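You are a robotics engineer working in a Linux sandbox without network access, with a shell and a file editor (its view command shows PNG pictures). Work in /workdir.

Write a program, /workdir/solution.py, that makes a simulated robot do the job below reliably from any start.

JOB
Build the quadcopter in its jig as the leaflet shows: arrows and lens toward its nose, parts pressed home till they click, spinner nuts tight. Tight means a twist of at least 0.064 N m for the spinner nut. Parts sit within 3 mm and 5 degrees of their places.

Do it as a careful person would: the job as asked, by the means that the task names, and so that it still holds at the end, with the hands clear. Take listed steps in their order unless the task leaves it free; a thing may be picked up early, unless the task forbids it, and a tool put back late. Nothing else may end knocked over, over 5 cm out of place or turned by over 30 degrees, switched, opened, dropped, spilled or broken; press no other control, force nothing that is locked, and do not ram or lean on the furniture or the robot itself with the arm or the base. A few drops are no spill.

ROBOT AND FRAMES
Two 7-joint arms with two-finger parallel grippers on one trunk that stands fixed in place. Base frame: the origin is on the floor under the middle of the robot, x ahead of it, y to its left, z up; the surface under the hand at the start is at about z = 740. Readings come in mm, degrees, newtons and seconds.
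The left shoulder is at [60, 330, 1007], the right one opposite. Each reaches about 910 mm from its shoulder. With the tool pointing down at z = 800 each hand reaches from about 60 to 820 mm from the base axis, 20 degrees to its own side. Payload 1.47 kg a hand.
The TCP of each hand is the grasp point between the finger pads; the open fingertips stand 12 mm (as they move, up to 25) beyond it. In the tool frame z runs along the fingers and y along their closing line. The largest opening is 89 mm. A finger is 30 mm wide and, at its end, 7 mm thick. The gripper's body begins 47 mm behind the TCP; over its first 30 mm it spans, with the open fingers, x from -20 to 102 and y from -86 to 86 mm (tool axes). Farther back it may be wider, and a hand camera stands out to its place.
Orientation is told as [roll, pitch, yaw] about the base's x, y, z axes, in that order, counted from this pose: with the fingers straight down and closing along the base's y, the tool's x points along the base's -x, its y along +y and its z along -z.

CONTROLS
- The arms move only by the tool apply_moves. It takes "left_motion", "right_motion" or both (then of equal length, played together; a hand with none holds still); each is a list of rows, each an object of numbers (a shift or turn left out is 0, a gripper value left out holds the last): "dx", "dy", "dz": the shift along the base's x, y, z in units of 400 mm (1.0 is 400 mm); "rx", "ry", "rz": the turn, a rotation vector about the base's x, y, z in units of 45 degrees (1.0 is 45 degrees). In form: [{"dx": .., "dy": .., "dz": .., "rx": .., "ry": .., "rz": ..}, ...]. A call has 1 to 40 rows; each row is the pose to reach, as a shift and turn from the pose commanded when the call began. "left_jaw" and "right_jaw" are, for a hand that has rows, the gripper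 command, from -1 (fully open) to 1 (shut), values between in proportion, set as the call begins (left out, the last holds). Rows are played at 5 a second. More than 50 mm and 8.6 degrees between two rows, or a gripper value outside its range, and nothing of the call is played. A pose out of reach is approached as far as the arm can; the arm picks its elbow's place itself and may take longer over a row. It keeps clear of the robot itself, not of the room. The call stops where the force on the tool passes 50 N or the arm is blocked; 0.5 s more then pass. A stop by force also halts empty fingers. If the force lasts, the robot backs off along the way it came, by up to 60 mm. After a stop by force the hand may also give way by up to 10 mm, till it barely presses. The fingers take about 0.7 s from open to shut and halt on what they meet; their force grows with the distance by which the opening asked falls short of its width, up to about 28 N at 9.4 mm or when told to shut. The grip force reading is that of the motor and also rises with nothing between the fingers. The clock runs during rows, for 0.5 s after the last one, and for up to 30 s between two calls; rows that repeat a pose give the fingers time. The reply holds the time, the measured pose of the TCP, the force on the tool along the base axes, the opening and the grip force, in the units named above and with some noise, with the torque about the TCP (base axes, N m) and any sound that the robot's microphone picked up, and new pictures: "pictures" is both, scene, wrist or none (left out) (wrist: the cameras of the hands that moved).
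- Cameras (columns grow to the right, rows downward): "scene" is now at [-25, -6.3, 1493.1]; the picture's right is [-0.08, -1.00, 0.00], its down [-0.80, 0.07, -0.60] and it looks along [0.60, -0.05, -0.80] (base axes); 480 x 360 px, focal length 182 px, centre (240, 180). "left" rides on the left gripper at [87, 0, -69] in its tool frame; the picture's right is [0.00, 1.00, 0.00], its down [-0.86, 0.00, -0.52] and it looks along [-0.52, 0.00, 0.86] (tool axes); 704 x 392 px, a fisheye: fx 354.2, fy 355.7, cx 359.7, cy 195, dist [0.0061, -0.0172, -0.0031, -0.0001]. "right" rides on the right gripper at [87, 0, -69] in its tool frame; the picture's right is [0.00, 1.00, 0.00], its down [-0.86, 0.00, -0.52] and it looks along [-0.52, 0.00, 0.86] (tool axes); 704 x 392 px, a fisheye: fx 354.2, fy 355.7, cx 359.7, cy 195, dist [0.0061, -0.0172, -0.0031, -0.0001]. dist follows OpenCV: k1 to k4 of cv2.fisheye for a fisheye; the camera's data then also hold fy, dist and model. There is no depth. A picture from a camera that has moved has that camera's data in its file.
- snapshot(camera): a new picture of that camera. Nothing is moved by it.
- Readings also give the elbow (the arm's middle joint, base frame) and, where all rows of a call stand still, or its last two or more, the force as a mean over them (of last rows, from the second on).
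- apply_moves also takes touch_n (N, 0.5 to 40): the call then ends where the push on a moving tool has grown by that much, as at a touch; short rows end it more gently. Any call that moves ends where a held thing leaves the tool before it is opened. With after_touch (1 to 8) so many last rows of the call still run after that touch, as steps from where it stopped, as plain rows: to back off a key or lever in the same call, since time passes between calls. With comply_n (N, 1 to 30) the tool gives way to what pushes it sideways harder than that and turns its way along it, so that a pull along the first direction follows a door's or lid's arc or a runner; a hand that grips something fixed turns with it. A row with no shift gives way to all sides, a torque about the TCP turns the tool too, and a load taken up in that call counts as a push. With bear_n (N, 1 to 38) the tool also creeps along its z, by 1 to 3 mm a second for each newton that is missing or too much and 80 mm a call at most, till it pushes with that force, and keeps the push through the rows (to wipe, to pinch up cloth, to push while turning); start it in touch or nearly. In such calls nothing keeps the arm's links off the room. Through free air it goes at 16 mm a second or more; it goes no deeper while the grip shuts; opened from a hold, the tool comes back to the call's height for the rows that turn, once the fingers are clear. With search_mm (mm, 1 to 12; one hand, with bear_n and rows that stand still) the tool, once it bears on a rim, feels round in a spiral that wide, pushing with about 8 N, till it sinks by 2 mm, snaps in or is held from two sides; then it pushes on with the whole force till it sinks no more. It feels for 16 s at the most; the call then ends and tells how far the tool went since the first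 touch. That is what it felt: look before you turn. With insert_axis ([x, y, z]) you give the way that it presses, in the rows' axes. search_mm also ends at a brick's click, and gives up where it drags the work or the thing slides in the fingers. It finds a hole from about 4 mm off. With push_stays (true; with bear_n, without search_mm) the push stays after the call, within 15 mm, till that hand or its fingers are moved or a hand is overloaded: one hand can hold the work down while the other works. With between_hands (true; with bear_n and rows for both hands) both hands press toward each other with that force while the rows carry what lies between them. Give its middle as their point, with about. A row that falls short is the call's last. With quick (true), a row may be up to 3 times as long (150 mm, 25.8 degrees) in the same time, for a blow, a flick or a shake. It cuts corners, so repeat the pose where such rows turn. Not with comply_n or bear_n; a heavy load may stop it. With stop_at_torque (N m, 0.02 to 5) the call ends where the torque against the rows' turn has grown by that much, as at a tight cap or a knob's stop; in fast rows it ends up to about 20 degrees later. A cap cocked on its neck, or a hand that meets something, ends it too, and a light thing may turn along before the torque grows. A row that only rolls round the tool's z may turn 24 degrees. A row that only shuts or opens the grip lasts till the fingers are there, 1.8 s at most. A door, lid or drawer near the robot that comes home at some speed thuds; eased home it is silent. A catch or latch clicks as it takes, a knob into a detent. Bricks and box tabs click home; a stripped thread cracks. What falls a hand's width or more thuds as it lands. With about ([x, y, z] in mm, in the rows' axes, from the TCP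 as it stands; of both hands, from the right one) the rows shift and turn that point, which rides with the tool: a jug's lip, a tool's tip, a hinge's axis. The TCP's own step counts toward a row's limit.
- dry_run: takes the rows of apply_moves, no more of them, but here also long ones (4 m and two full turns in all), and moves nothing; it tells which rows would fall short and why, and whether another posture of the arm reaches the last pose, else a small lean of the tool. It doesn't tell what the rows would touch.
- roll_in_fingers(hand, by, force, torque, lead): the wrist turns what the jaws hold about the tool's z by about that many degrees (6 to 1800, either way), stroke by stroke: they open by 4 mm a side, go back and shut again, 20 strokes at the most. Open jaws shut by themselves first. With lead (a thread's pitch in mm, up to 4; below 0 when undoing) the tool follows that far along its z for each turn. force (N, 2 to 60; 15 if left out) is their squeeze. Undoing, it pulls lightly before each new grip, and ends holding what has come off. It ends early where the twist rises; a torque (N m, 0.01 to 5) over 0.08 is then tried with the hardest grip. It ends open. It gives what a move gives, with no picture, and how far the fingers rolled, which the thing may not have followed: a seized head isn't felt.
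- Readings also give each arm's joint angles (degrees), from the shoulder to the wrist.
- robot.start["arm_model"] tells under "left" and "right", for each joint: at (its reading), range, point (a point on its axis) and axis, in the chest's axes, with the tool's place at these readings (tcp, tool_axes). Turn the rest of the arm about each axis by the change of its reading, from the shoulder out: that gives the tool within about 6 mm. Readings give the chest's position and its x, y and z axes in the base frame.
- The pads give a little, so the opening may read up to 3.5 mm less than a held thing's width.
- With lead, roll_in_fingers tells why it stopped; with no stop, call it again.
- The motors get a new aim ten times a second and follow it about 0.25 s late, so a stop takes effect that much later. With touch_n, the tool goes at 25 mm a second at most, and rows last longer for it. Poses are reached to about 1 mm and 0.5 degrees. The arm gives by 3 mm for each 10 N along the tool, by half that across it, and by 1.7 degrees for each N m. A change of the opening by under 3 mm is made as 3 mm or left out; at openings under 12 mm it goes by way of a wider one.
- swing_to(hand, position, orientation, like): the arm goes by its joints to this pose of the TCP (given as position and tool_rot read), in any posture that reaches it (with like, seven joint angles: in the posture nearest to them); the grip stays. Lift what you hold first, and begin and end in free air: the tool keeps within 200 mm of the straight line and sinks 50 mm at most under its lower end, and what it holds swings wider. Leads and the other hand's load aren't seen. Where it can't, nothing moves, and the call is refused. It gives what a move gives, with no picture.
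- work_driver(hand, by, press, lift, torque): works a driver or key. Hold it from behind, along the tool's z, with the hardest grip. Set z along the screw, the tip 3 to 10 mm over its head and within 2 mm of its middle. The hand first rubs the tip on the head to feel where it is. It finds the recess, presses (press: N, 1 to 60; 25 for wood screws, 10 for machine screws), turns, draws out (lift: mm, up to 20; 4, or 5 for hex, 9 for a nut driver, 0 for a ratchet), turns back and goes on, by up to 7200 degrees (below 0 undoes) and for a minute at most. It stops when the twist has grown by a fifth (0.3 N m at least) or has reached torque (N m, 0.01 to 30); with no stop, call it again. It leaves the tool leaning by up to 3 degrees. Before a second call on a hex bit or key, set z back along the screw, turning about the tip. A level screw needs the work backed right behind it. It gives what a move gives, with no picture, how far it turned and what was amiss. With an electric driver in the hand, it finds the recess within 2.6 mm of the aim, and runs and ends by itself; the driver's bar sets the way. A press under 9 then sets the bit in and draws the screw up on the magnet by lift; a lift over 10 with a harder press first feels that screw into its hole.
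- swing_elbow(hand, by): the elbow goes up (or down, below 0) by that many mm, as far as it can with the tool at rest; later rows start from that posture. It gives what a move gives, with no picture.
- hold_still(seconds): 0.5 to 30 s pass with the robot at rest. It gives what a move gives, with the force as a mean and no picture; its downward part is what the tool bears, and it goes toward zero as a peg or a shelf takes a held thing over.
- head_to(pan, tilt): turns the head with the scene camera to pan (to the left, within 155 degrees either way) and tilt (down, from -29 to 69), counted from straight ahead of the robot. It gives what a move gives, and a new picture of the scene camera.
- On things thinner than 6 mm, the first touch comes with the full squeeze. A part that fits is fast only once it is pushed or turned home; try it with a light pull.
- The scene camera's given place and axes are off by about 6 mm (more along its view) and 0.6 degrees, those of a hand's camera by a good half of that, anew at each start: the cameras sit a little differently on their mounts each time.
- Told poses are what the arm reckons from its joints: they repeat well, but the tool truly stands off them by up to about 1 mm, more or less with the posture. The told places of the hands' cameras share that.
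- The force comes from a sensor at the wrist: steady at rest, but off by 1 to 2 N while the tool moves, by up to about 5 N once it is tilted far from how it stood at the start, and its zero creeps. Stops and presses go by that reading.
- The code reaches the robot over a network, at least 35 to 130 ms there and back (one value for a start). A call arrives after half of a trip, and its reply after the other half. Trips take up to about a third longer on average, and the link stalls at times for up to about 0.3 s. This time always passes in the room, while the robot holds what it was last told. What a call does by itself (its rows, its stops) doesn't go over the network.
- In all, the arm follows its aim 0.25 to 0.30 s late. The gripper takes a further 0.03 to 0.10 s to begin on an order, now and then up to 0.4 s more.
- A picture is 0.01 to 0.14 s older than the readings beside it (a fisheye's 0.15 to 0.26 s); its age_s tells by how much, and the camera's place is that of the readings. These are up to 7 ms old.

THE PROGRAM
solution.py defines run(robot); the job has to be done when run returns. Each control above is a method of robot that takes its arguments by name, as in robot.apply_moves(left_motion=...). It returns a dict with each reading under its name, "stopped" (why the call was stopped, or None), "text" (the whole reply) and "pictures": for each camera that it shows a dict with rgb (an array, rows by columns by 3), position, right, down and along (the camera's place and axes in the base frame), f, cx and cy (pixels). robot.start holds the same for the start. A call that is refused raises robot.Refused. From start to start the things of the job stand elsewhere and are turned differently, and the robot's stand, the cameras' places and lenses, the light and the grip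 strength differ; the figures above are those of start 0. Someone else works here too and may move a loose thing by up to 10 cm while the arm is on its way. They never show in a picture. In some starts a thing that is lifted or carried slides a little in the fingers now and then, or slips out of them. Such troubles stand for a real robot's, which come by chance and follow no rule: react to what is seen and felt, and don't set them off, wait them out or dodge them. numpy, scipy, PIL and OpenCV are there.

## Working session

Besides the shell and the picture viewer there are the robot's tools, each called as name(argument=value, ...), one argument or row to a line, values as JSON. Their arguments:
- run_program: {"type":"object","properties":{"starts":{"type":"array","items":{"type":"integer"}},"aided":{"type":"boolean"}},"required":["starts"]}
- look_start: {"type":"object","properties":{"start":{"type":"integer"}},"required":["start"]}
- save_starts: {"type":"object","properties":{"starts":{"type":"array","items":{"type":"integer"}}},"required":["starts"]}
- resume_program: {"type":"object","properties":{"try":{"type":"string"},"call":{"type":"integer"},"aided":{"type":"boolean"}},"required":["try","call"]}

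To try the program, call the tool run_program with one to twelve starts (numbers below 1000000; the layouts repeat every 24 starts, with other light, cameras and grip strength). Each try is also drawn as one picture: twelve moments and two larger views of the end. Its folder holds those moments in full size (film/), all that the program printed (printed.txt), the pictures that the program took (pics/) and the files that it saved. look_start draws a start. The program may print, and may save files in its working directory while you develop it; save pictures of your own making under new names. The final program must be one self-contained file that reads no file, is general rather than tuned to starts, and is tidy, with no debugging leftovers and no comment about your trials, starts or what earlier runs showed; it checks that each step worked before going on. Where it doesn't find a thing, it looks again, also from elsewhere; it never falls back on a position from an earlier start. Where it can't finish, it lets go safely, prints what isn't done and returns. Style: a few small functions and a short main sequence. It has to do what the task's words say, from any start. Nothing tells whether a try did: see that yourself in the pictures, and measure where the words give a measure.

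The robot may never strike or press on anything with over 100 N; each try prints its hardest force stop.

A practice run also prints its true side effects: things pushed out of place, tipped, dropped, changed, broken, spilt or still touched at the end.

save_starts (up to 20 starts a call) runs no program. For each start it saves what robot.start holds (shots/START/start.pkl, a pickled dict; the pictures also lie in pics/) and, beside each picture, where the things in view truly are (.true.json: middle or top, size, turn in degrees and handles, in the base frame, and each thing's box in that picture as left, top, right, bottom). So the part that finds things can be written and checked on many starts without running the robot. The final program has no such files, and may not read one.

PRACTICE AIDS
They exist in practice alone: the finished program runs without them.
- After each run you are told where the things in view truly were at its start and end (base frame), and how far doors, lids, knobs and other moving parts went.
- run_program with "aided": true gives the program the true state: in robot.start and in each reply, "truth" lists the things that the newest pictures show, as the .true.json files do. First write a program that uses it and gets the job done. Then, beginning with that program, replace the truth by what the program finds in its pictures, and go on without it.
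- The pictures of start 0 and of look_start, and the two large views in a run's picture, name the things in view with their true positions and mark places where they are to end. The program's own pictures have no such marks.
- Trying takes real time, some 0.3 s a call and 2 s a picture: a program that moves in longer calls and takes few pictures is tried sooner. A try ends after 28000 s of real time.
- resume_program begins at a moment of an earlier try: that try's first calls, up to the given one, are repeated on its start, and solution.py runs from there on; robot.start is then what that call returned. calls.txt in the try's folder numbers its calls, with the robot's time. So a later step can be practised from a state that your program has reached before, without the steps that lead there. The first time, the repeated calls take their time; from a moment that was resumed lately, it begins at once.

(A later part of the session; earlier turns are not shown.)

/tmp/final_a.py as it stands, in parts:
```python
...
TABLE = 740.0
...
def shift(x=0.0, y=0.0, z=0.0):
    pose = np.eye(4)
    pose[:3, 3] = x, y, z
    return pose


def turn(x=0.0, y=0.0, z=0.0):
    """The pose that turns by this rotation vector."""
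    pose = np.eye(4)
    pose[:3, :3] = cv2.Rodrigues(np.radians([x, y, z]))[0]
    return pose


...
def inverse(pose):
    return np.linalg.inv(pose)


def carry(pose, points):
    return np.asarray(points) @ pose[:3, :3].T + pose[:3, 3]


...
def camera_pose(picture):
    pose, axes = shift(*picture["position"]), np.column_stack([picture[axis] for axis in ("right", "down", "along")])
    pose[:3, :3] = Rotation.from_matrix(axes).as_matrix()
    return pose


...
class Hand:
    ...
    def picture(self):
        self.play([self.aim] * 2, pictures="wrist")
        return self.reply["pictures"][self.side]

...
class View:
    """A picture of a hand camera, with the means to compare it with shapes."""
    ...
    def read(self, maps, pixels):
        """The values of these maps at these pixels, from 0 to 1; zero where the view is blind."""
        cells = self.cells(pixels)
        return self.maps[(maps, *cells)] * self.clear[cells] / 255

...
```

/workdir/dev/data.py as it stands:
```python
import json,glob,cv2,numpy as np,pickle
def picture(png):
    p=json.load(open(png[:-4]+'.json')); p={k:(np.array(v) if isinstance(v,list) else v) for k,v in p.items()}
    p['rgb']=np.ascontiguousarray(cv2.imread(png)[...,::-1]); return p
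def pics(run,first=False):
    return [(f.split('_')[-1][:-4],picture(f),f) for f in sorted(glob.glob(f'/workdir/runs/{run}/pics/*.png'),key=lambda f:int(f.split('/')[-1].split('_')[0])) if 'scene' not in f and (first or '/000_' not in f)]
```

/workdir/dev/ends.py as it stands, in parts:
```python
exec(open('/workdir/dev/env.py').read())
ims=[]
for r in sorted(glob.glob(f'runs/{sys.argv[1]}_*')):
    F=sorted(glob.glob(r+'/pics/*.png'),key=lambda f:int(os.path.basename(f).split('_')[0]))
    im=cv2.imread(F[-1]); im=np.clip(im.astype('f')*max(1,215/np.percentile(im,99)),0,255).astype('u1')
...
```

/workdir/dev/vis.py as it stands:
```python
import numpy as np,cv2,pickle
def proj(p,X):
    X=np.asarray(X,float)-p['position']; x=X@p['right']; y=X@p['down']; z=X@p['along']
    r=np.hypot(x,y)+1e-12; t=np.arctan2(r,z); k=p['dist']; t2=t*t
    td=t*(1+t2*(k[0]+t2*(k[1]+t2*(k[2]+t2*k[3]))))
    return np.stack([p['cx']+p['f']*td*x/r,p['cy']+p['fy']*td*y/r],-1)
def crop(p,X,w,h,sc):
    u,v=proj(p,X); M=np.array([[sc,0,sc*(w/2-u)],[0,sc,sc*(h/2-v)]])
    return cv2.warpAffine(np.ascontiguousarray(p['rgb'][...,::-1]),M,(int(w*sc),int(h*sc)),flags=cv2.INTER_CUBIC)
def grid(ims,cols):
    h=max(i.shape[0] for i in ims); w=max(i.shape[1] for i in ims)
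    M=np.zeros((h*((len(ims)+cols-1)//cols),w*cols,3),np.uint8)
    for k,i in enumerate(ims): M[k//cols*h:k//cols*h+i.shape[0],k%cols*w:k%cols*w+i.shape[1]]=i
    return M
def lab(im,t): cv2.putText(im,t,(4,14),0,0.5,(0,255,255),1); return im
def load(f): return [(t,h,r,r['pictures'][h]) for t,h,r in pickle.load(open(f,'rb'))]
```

View /tmp/a.png

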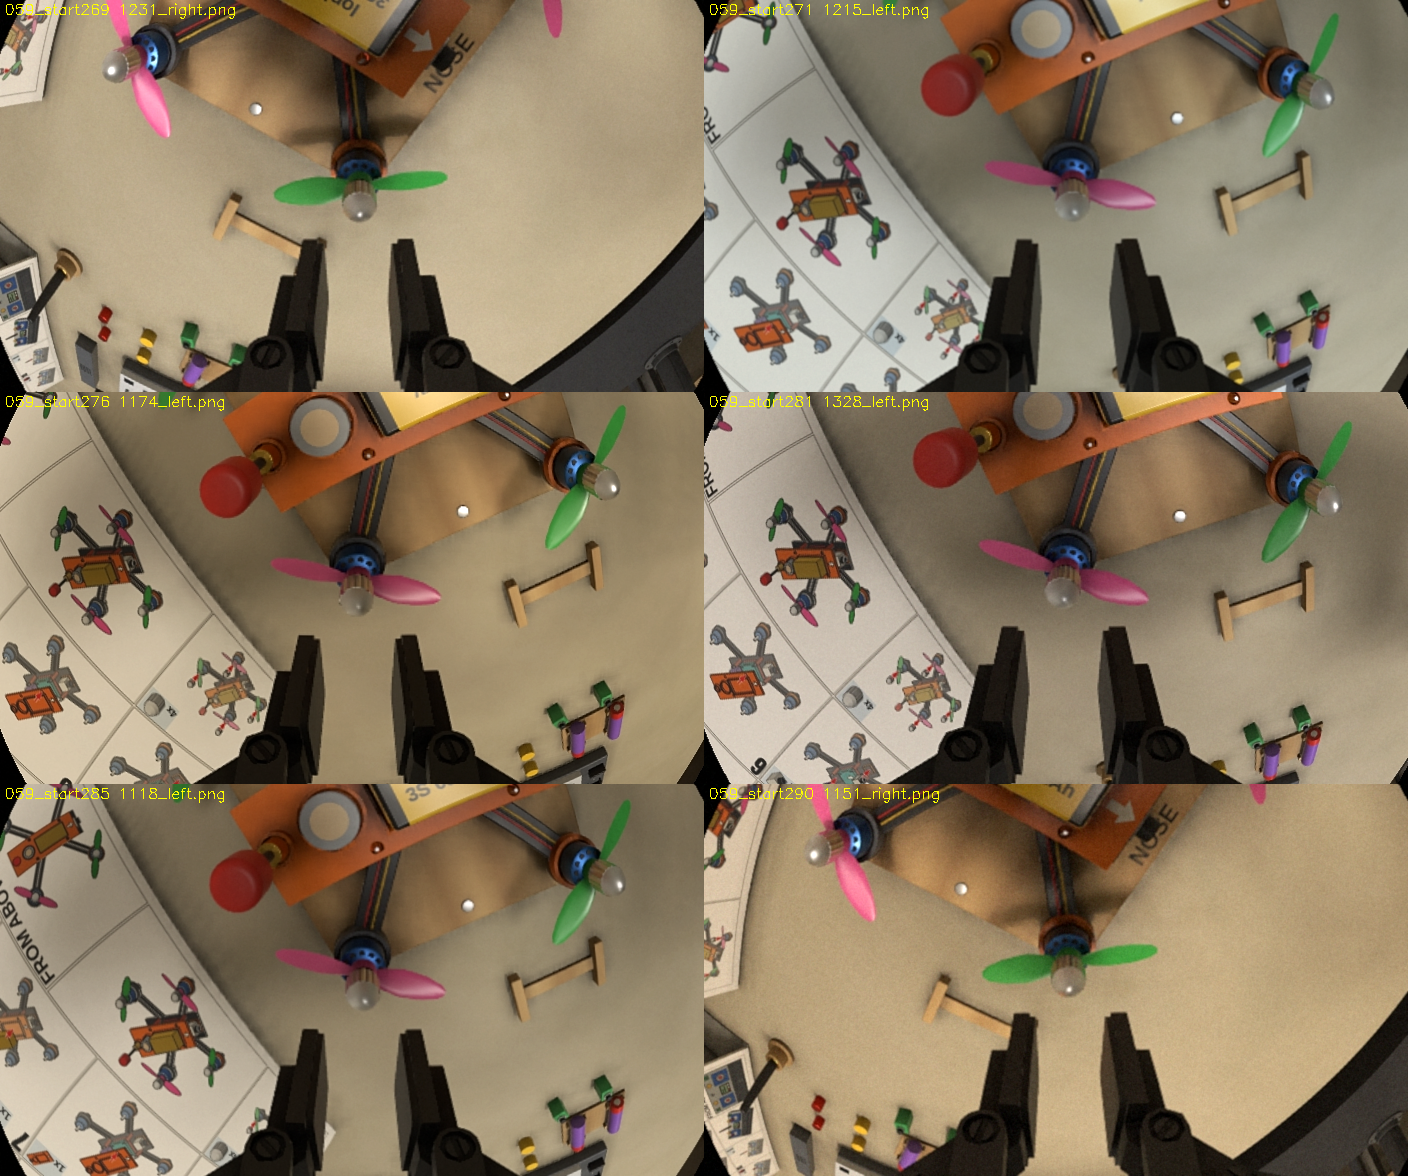

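run_program(
  starts=[289,292,297,301,304,307],
  aided=false,
)

```text
start 289: the program ran to its end; ended at 2113 s after 1133 calls; force stops 0; side effects: none; picture: runs/060_start289/film.png
truly, at the start (base frame, mm): green propeller middle [579.0, -243.0, 753.0], turned -102.0 degrees; pink propeller middle [686.0, -240.0, 750.0], turned -105.0 degrees; green propeller middle [632.0, -215.0, 750.0], turned -91.0 degrees; pink propeller middle [710.0, -235.0, 760.0], turned -85.0 degrees; speed controller middle [691.0, 248.0, 744.0], turned -160.0 degrees; brushless motor middle [452.0, -98.0, 752.0], turned 166.0 degrees; spinner nut middle [479.0, -322.0, 748.0], turned -116.0 degrees; brushless motor middle [768.0, -407.0, 752.0], turned -64.0 degrees; spinner nut middle [487.0, -185.0, 748.0], turned -100.0 degrees; brushless motor middle [766.0, -157.0, 752.0], turned -141.0 degrees; spinner nut middle [787.0, -335.0, 748.0], turned -20.0 degrees; brushless motor middle [705.0, -390.0, 752.0], turned 1.0 degrees; spinner nut middle [751.0, -283.0, 748.0], turned -80.0 degrees; flight controller middle [412.0, 143.0, 744.0], turned 38.0 degrees; nose camera middle [740.0, 131.0, 750.0], turned -131.0 degrees; radio receiver middle [593.0, 260.0, 749.0], turned -70.0 degrees
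truly, at the end (base frame, mm): green propeller middle [730.0, -104.0, 792.0], turned -140.0 degrees; pink propeller middle [731.0, 44.0, 792.0], turned -42.0 degrees; green propeller middle [599.0, 45.0, 792.0], turned -140.0 degrees; pink propeller middle [598.0, -103.0, 792.0], turned 136.0 degrees; brushless motor middle [599.0, -104.0, 786.0], turned -82.0 degrees; spinner nut middle [599.0, 44.0, 806.0], turned 101.0 degrees; brushless motor middle [599.0, 44.0, 786.0], turned -163.0 degrees; spinner nut middle [599.0, -104.0, 806.0], turned -16.0 degrees; brushless motor middle [731.0, -104.0, 786.0], turned -22.0 degrees; spinner nut middle [731.0, 44.0, 806.0], turned 152.0 degrees; brushless motor middle [731.0, 44.0, 786.0], turned -40.0 degrees; spinner nut middle [731.0, -104.0, 806.0], turned -51.0 degrees; nose camera middle [611.0, -30.0, 779.0], turned -90.0 degrees; top deck middle [676.0, -30.0, 799.0], turned -90.0 degrees; drone battery middle [659.0, -30.0, 809.0], turned -90.0 degrees; navigation puck middle [707.0, -30.0, 806.0], turned -90.0 degrees
Trying the nut again: it has shifted.
The quadcopter is built.

start 292: the program ran to its end; ended at 2100 s after 1160 calls; force stops 0; side effects: none; picture: runs/060_start292/film.png
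truly, at the start (base frame, mm): green propeller middle [535.0, -288.0, 750.0], turned -82.0 degrees; pink propeller middle [601.0, -300.0, 750.0], turned -37.0 degrees; green propeller middle [559.0, -284.0, 760.0], turned -85.0 degrees; pink propeller middle [704.0, -281.0, 750.0], turned -82.0 degrees; speed controller middle [698.0, 119.0, 744.0], turned -65.0 degrees; brushless motor middle [533.0, -376.0, 752.0], turned 58.0 degrees; spinner nut middle [686.0, -539.0, 748.0], turned 100.0 degrees; brushless motor middle [319.0, -287.0, 752.0], turned -39.0 degrees; spinner nut middle [657.0, -475.0, 748.0], turned 174.0 degrees; brushless motor middle [712.0, -378.0, 752.0], turned -118.0 degrees; spinner nut middle [492.0, -39.0, 748.0], turned -171.0 degrees; brushless motor middle [868.0, -390.0, 752.0], turned 15.0 degrees; spinner nut middle [774.0, -387.0, 748.0], turned -152.0 degrees; flight controller middle [623.0, 200.0, 744.0], turned 29.0 degrees; nose camera middle [486.0, 148.0, 750.0], turned -68.0 degrees; radio receiver middle [724.0, 201.0, 749.0], turned 161.0 degrees
truly, at the end (base frame, mm): green propeller middle [549.0, -6.0, 792.0], turned 40.0 degrees; pink propeller middle [549.0, -153.0, 792.0], turned -43.0 degrees; green propeller middle [681.0, -154.0, 792.0], turned -140.0 degrees; pink propeller middle [682.0, -6.0, 792.0], turned 137.0 degrees; speed controller middle [615.0, -79.0, 775.0], turned -90.0 degrees; brushless motor middle [549.0, -154.0, 786.0], turned -66.0 degrees; brushless motor middle [549.0, -6.0, 786.0], turned -83.0 degrees; spinner nut middle [549.0, -154.0, 806.0], turned -62.0 degrees; brushless motor middle [681.0, -154.0, 786.0], turned 144.0 degrees; spinner nut middle [549.0, -6.0, 806.0],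 turned -22.0 degrees; brushless motor middle [681.0, -6.0, 786.0], turned 152.0 degrees; spinner nut middle [681.0, -154.0, 806.0], turned 63.0 degrees; flight controller middle [615.0, -80.0, 783.0], turned -90.0 degrees; nose camera middle [561.0, -80.0, 779.0], turned -91.0 degrees; top deck middle [626.0, -80.0, 799.0], turned -90.0 degrees; drone battery middle [609.0, -80.0, 809.0], turned 90.0 degrees
Trying the receiver again: it did not go into its seat.
Trying the battery again: it has slid in the fingers.
Trying the pink propeller again: the fingers did not get hold of it.
Trying the nut again: it does not lie where it was expected.
The quadcopter is built.

start 297: the program ran to its end; ended at 2412 s after 1244 calls; force stops 0; side effects: none; picture: runs/060_start297/film.png
truly, at the start (base frame, mm): green propeller middle [521.0, -179.0, 750.0], turned -82.0 degrees; pink propeller middle [597.0, -163.0, 750.0], turned -94.0 degrees; green propeller middle [560.0, -185.0, 760.0], turned -88.0 degrees; pink propeller middle [683.0, -167.0, 750.0], turned -101.0 degrees; speed controller middle [500.0, 272.0, 744.0], turned 105.0 degrees; brushless motor middle [429.0, -77.0, 752.0], turned -58.0 degrees; spinner nut middle [644.0, -268.0, 748.0], turned -49.0 degrees; brushless motor middle [541.0, -280.0, 752.0], turned 45.0 degrees; spinner nut middle [885.0, -216.0, 748.0], turned 22.0 degrees; brushless motor middle [824.0, -416.0, 752.0], turned -35.0 degrees; spinner nut middle [456.0, -138.0, 748.0], turned -69.0 degrees; brushless motor middle [411.0, -256.0, 752.0], turned -93.0 degrees; spinner nut middle [612.0, -429.0, 748.0], turned -3.0 degrees; flight controller middle [755.0, 84.0, 744.0], turned 177.0 degrees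; nose camera middle [618.0, 270.0, 750.0], turned 180.0 degrees; radio receiver middle [784.0, 321.0, 749.0], turned -94.0 degrees
truly, at the end (base frame, mm): green propeller middle [549.0, 94.0, 792.0], turned 41.0 degrees; pink propeller middle [549.0, -53.0, 792.0], turned 141.0 degrees; green propeller middle [680.0, -54.0, 792.0], turned -138.0 degrees; pink propeller middle [681.0, 94.0, 792.0], turned 140.0 degrees; speed controller middle [614.0, 21.0, 775.0], turned -90.0 degrees; brushless motor middle [549.0, -54.0, 786.0], turned -114.0 degrees; spinner nut middle [681.0, -54.0, 806.0], turned 157.0 degrees; brushless motor middle [681.0, -54.0, 786.0], turned 107.0 degrees; spinner nut middle [681.0, 94.0, 806.0], turned -48.0 degrees; brushless motor middle [681.0, 94.0, 786.0], turned 108.0 degrees; spinner nut middle [549.0, -54.0, 806.0], turned -151.0 degrees; brushless motor middle [549.0, 94.0, 786.0], turned 122.0 degrees; spinner nut middle [549.0, 94.0, 806.0], turned 40.0 degrees; flight controller middle [615.0, 20.0, 783.0], turned -90.0 degrees; nose camera middle [561.0, 20.0, 779.0], turned -90.0 degrees; top deck middle [626.0, 20.0, 799.0], turned -90.0 degrees
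Trying the antenna again: it has slid in the fingers.
Trying the pink propeller again: the fingers did not get hold of it.
Trying the nut again: the fingers did not get hold of it.
The quadcopter is built.

start 301: the program ran to its end; ended at 2500 s after 1284 calls; force stops 0; side effects: none; picture: runs/060_start301/film.png
truly, at the start (base frame, mm): green propeller middle [519.0, -195.0, 750.0], turned -113.0 degrees; pink propeller middle [592.0, -187.0, 750.0], turned -92.0 degrees; green propeller middle [549.0, -178.0, 750.0], turned -98.0 degrees; pink propeller middle [683.0, -195.0, 750.0], turned -88.0 degrees; speed controller middle [746.0, 157.0, 744.0], turned -147.0 degrees; brushless motor middle [337.0, -65.0, 752.0], turned 122.0 degrees; spinner nut middle [618.0, -329.0, 748.0], turned -34.0 degrees; brushless motor middle [402.0, -333.0, 752.0], turned 91.0 degrees; spinner nut middle [443.0, -160.0, 748.0], turned 1.0 degrees; brushless motor middle [759.0, -118.0, 752.0], turned 122.0 degrees; spinner nut middle [448.0, -26.0, 748.0], turned -81.0 degrees; brushless motor middle [650.0, -111.0, 752.0], turned -149.0 degrees; spinner nut middle [392.0, -256.0, 748.0], turned -61.0 degrees; flight controller middle [395.0, 219.0, 744.0], turned 127.0 degrees; nose camera middle [440.0, 148.0, 750.0], turned 107.0 degrees; radio receiver middle [460.0, 71.0, 749.0], turned -87.0 degrees
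truly, at the end (base frame, mm): green propeller middle [548.0, 94.0, 792.0], turned 41.0 degrees; pink propeller middle [548.0, -53.0, 792.0], turned -41.0 degrees; green propeller middle [680.0, -54.0, 792.0], turned -138.0 degrees; pink propeller middle [680.0, 94.0, 792.0], turned -41.0 degrees; speed controller middle [614.0, 20.0, 775.0], turned -90.0 degrees; brushless motor middle [549.0, -54.0, 786.0], turned -112.0 degrees; spinner nut middle [681.0, 94.0, 806.0], turned -70.0 degrees; brushless motor middle [549.0, 94.0, 786.0], turned -145.0 degrees; spinner nut middle [681.0, -54.0, 806.0], turned -14.0 degrees; brushless motor middle [681.0, 94.0, 786.0], turned 56.0 degrees; spinner nut middle [549.0, -54.0, 806.0], turned 113.0 degrees; brushless motor middle [681.0, -54.0, 786.0], turned -166.0 degrees; spinner nut middle [549.0, 94.0, 806.0], turned 150.0 degrees; flight controller middle [615.0, 20.0, 783.0], turned -90.0 degrees; nose camera middle [561.0, 20.0, 779.0], turned -90.0 degrees; top deck middle [626.0, 20.0, 799.0], turned -90.0 degrees
Trying the green propeller again: the fingers did not get hold of it.
Trying the nut again: it slipped out of the fingers.
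Trying the nut again: it slipped out of the fingers.
The quadcopter is built.

start 304: the program ran to its end; ended at 2083 s after 1077 calls; force stops 0; side effects: none; picture: runs/060_start304/film.png
truly, at the start (base frame, mm): green propeller middle [524.0, -122.0, 750.0], turned -96.0 degrees; pink propeller middle [623.0, -139.0, 750.0], turned -93.0 degrees; green propeller middle [573.0, -123.0, 750.0], turned -87.0 degrees; pink propeller middle [645.0, -119.0, 750.0], turned -89.0 degrees; speed controller middle [689.0, 280.0, 744.0], turned 83.0 degrees; brushless motor middle [501.0, -364.0, 752.0], turned 168.0 degrees; spinner nut middle [420.0, -151.0, 748.0], turned 62.0 degrees; brushless motor middle [654.0, -342.0, 752.0], turned -40.0 degrees; spinner nut middle [562.0, -234.0, 748.0], turned 156.0 degrees; brushless motor middle [335.0, -145.0, 752.0], turned -164.0 degrees; spinner nut middle [614.0, -289.0, 748.0], turned -116.0 degrees; brushless motor middle [430.0, -67.0, 752.0], turned 65.0 degrees; spinner nut middle [825.0, -185.0, 748.0], turned -121.0 degrees; flight controller middle [475.0, 79.0, 744.0], turned -128.0 degrees; nose camera middle [680.0, 219.0, 750.0], turned -32.0 degrees; radio receiver middle [750.0, -10.0, 749.0], turned 66.0 degrees
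truly, at the end (base frame, mm): green propeller middle [549.0, 144.0, 792.0], turned 40.0 degrees; pink propeller middle [681.0, 144.0, 792.0], turned 137.0 degrees; green propeller middle [680.0, -4.0, 792.0], turned -140.0 degrees; pink propeller middle [548.0, -4.0, 792.0], turned 135.0 degrees; brushless motor middle [681.0, 144.0, 786.0], turned -34.0 degrees; spinner nut middle [549.0, -3.0, 806.0], turned -60.0 degrees; brushless motor middle [681.0, -4.0, 786.0], turned -32.0 degrees; spinner nut middle [549.0, 145.0, 806.0], turned 139.0 degrees; brushless motor middle [549.0, 145.0, 786.0], turned 120.0 degrees; spinner nut middle [681.0, 144.0, 806.0], turned -148.0 degrees; brushless motor middle [549.0, -3.0, 786.0], turned 171.0 degrees; spinner nut middle [681.0, -4.0, 806.0], turned -82.0 degrees; nose camera middle [561.0, 70.0, 779.0], turned -90.0 degrees; top deck middle [626.0, 70.0, 799.0], turned -90.0 degrees; drone battery middle [609.0, 70.0, 809.0], turned 90.0 degrees; navigation puck middle [657.0, 70.0, 806.0], turned 53.0 degrees
The quadcopter is built.

start 307: the program ran to its end; ended at 2187 s after 1109 calls; force stops 0; side effects: none; picture: runs/060_start307/film.png
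truly, at the start (base frame, mm): green propeller middle [523.0, -271.0, 750.0], turned -88.0 degrees; pink propeller middle [621.0, -272.0, 750.0], turned -91.0 degrees; green propeller middle [572.0, -289.0, 750.0], turned -78.0 degrees; pink propeller middle [703.0, -295.0, 750.0], turned -69.0 degrees; speed controller middle [687.0, 209.0, 744.0], turned 129.0 degrees; brushless motor middle [834.0, -378.0, 752.0], turned 171.0 degrees; spinner nut middle [726.0, -394.0, 748.0], turned 73.0 degrees; brushless motor middle [386.0, -442.0, 752.0], turned 105.0 degrees; spinner nut middle [464.0, -394.0, 748.0], turned 127.0 degrees; brushless motor middle [604.0, -450.0, 752.0], turned 119.0 degrees; spinner nut middle [522.0, -380.0, 748.0], turned -89.0 degrees; brushless motor middle [494.0, -465.0, 752.0], turned 40.0 degrees; spinner nut middle [766.0, -133.0, 748.0], turned 53.0 degrees; flight controller middle [810.0, 210.0, 744.0], turned 126.0 degrees; nose camera middle [766.0, 135.0, 750.0], turned 14.0 degrees; radio receiver middle [701.0, 105.0, 749.0], turned 64.0 degrees
truly, at the end (base frame, mm): green propeller middle [548.0, -6.0, 792.0], turned -140.0 degrees; pink propeller middle [548.0, -153.0, 792.0], turned 140.0 degrees; green propeller middle [680.0, -154.0, 792.0], turned 41.0 degrees; pink propeller middle [680.0, -6.0, 792.0], turned -41.0 degrees; speed controller middle [614.0, -79.0, 775.0], turned -90.0 degrees; brushless motor middle [681.0, -154.0, 786.0], turned 140.0 degrees; spinner nut middle [681.0, -154.0, 806.0], turned 102.0 degrees; brushless motor middle [549.0, -6.0, 786.0], turned 176.0 degrees; brushless motor middle [549.0, -154.0, 786.0], turned -109.0 degrees; spinner nut middle [549.0, -6.0, 806.0], turned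 61.0 degrees; brushless motor middle [681.0, -6.0, 786.0], turned -76.0 degrees; spinner nut middle [549.0, -154.0, 806.0], turned 158.0 degrees; flight controller middle [615.0, -80.0, 783.0], turned -90.0 degrees; nose camera middle [561.0, -80.0, 779.0], turned -91.0 degrees; top deck middle [626.0, -80.0, 799.0], turned -90.0 degrees; drone battery middle [609.0, -80.0, 809.0], turned 90.0 degrees
Trying the motor again: it does not lie where it was expected.
The quadcopter is built.
```

```bash
cd /workdir; cat > /tmp/t11.py <<'E'
exec(open('/workdir/dev/env.py').read())
C={269:(615,-80),271:(665,120),276:(615,120),281:(665,-30),285:(615,120),290:(665,-80),289:(665,-30),292:(615,-80),297:(615,20),301:(615,20),304:(615,70),307:(615,-80)}
ims=[]
for r in sorted(glob.glob('runs/059_*')+glob.glob('runs/060_*')):
    n=int(r.split('start')[1]); fr=shift(*C[n],TABLE)@turn(z=180)
    F=sorted(glob.glob(r+'/pics/*.png'),key=lambda f:int(os.path.basename(f).split('_')[0]))[::-1]
    # the latest pictures that show the tail (antenna, puck, battery), and each rear nut
    for what,pt,w in (('tail',carry(fr,np.array([-35,0,75.])),230),('rear L',carry(fr,np.array([-66,-74,62.])),110),('rear R',carry(fr,np.array([-66,74,62.])),110)):
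        for f in F:
            p=picture(f); v=View(FakeHandC(p,f),p,30) if False else None
            cam=camera_pose(p); q=carry(inverse(cam),pt); th=np.arctan2(np.hypot(*q[:2]),q[2]); u=np.array([p['cx'],p['cy']])+p['f']*th*q[:2]/np.hypot(*q[:2])
            m=45 if what=='tail' else 25
            if m<u[0]<704-m and m<u[1]<(392-m if abs(u[0]-355)>110 else 230) and np.linalg.norm(q)<330:
                s=200/w*np.linalg.norm(q)/170; M=np.array([[s,0,100-s*u[0]],[0,s,100-s*u[1]]])
                im=cv2.warpAffine(cv2.imread(f),M,(200,200),flags=cv2.INTER_CUBIC); im=np.clip(im.astype('f')*max(1,215/np.percentile(im,99)),0,255).astype('u1')
                ims.append(lab(im,f'{n} {what} -{F.index(f)}')); break
        else: ims.append(np.zeros((200,200,3),'u1'))
cv2.imwrite('/tmp/a.png',grid(ims,9))
E
python /tmp/t11.py; cmp solution.py /tmp/final_a.py && cmp solution.py runs/060_start307/solution.py && echo same
```

```text
same
```

View /tmp/a.png

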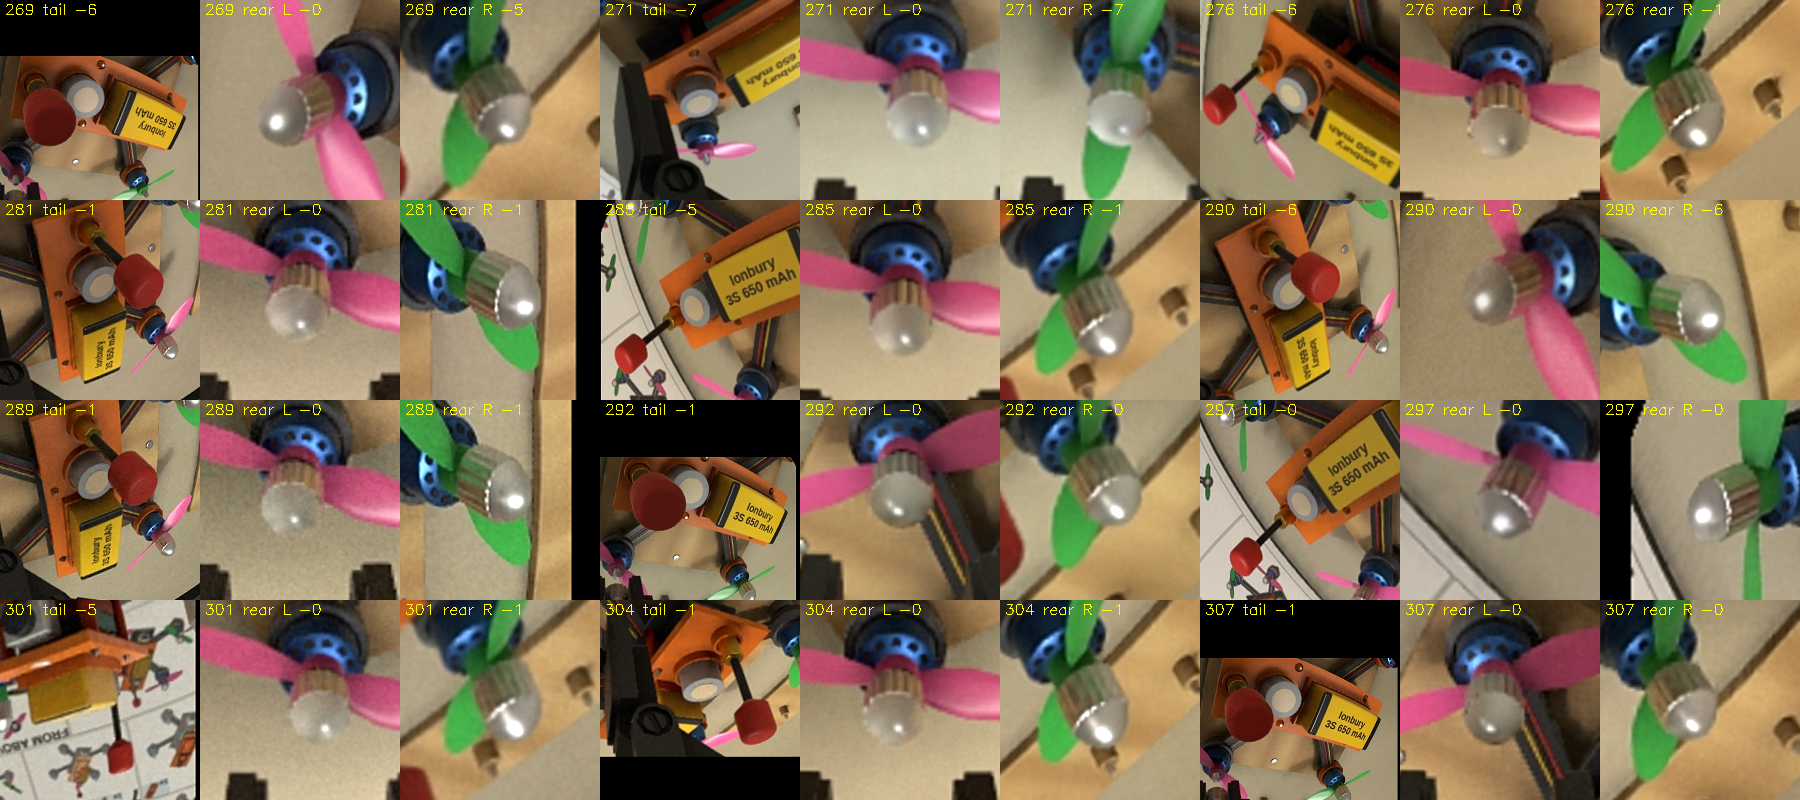

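```bash
cd /workdir; grep -n "#" solution.py | cut -c1-150; echo; grep -n "print(" solution.py; grep -n -i "truth\|pickle\|open(\|debug\|todo\|\.json\|imwrite" solution.py; cat runs/059_*/printed.txt runs/060_*/printed.txt | sed 's/Trying the .* again: //' | sort | uniq -c; grep -l slipped runs/059_*/printed.txt runs/060_*/printed.txt | wc -l; cmp solution.py runs/059_start269/solution.py && echo unchanged
```

```text
26:# ---------------------------------------------------------------- poses
113:# ---------------------------------------------------------------- shapes
227:# ---------------------------------------------------------------- the kit
229:# Hue, its tolerance and the least saturation, in a picture that is balanced on the table's colour.
290:# For each zone on and round a nut, how much each look there speaks for it.
301:# A kind of part.
302:#   shape: its bodies; the first is the one to look for
303:#   twins: the turns that leave it the same
304:#   pinches: the ways to grip it, each as the closing axis and the box between the pads
305:#   entry: how far above its seat it meets the seat's rim or pins
306:#   clicks: whether a catch holds it in its seat
307:#   supplied: the ways in which it may be laid out, each as a tilt and the height of what it lies on
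308:#   tilts: those in which it rests on the table, the most upright first
309:#   rocking: tilts and heights from which it falls upright, or on to its side
347:# The steps of the leaflet: for each, its parts with their seats in the frame's axes, whose x points to the nose.
348:# The seat of a nut is the place where its thread takes.
367:# ---------------------------------------------------------------- arms
571:        # It eases off by degrees, as a sudden release would jerk the part out of its catch.
598:# ---------------------------------------------------------------- pictures
828:# ---------------------------------------------------------------- fitting shapes to pictures
914:# ---------------------------------------------------------------- finding things on the table
1012:    # What hides the table all the way to its far end is a leaflet, and leans back from its foot.
1089:# ---------------------------------------------------------------- planning
1094:# Ways to bend a route, as changes of the joint angles: inward, upward, and by folding the arm. The smallest come first.
1321:# ---------------------------------------------------------------- the bench
1324:# The hands keep to this area about the frame. A wall may stand just beyond it.
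1326:# A part that has gone astray may lie as far forward as the table's near edge.
1610:# ---------------------------------------------------------------- building
1631:        # What has to turn in the fingers only does so cleanly if they reach right down to the surface under it.
1674:        # A propeller that is pinched by the edges of a blade rolls on to its side.

1855:                print(f"Trying the {part.kind.name} again: {setback}.")
1897:        print(f"Not fitted: {missing}." if left else "The quadcopter is built.")
1911:        print(f"Stopped: {reason}.")
     12 The quadcopter is built.
      1 a move was refused: row 1 steps farther than a row can; nothing moved.
      1 it did not go into its seat.
      5 it does not lie where it was expected.
      4 it has shifted.
      4 it has slid in the fingers.
      6 it slipped out of the fingers.
      4 the fingers did not get hold of it.
3
unchanged
```

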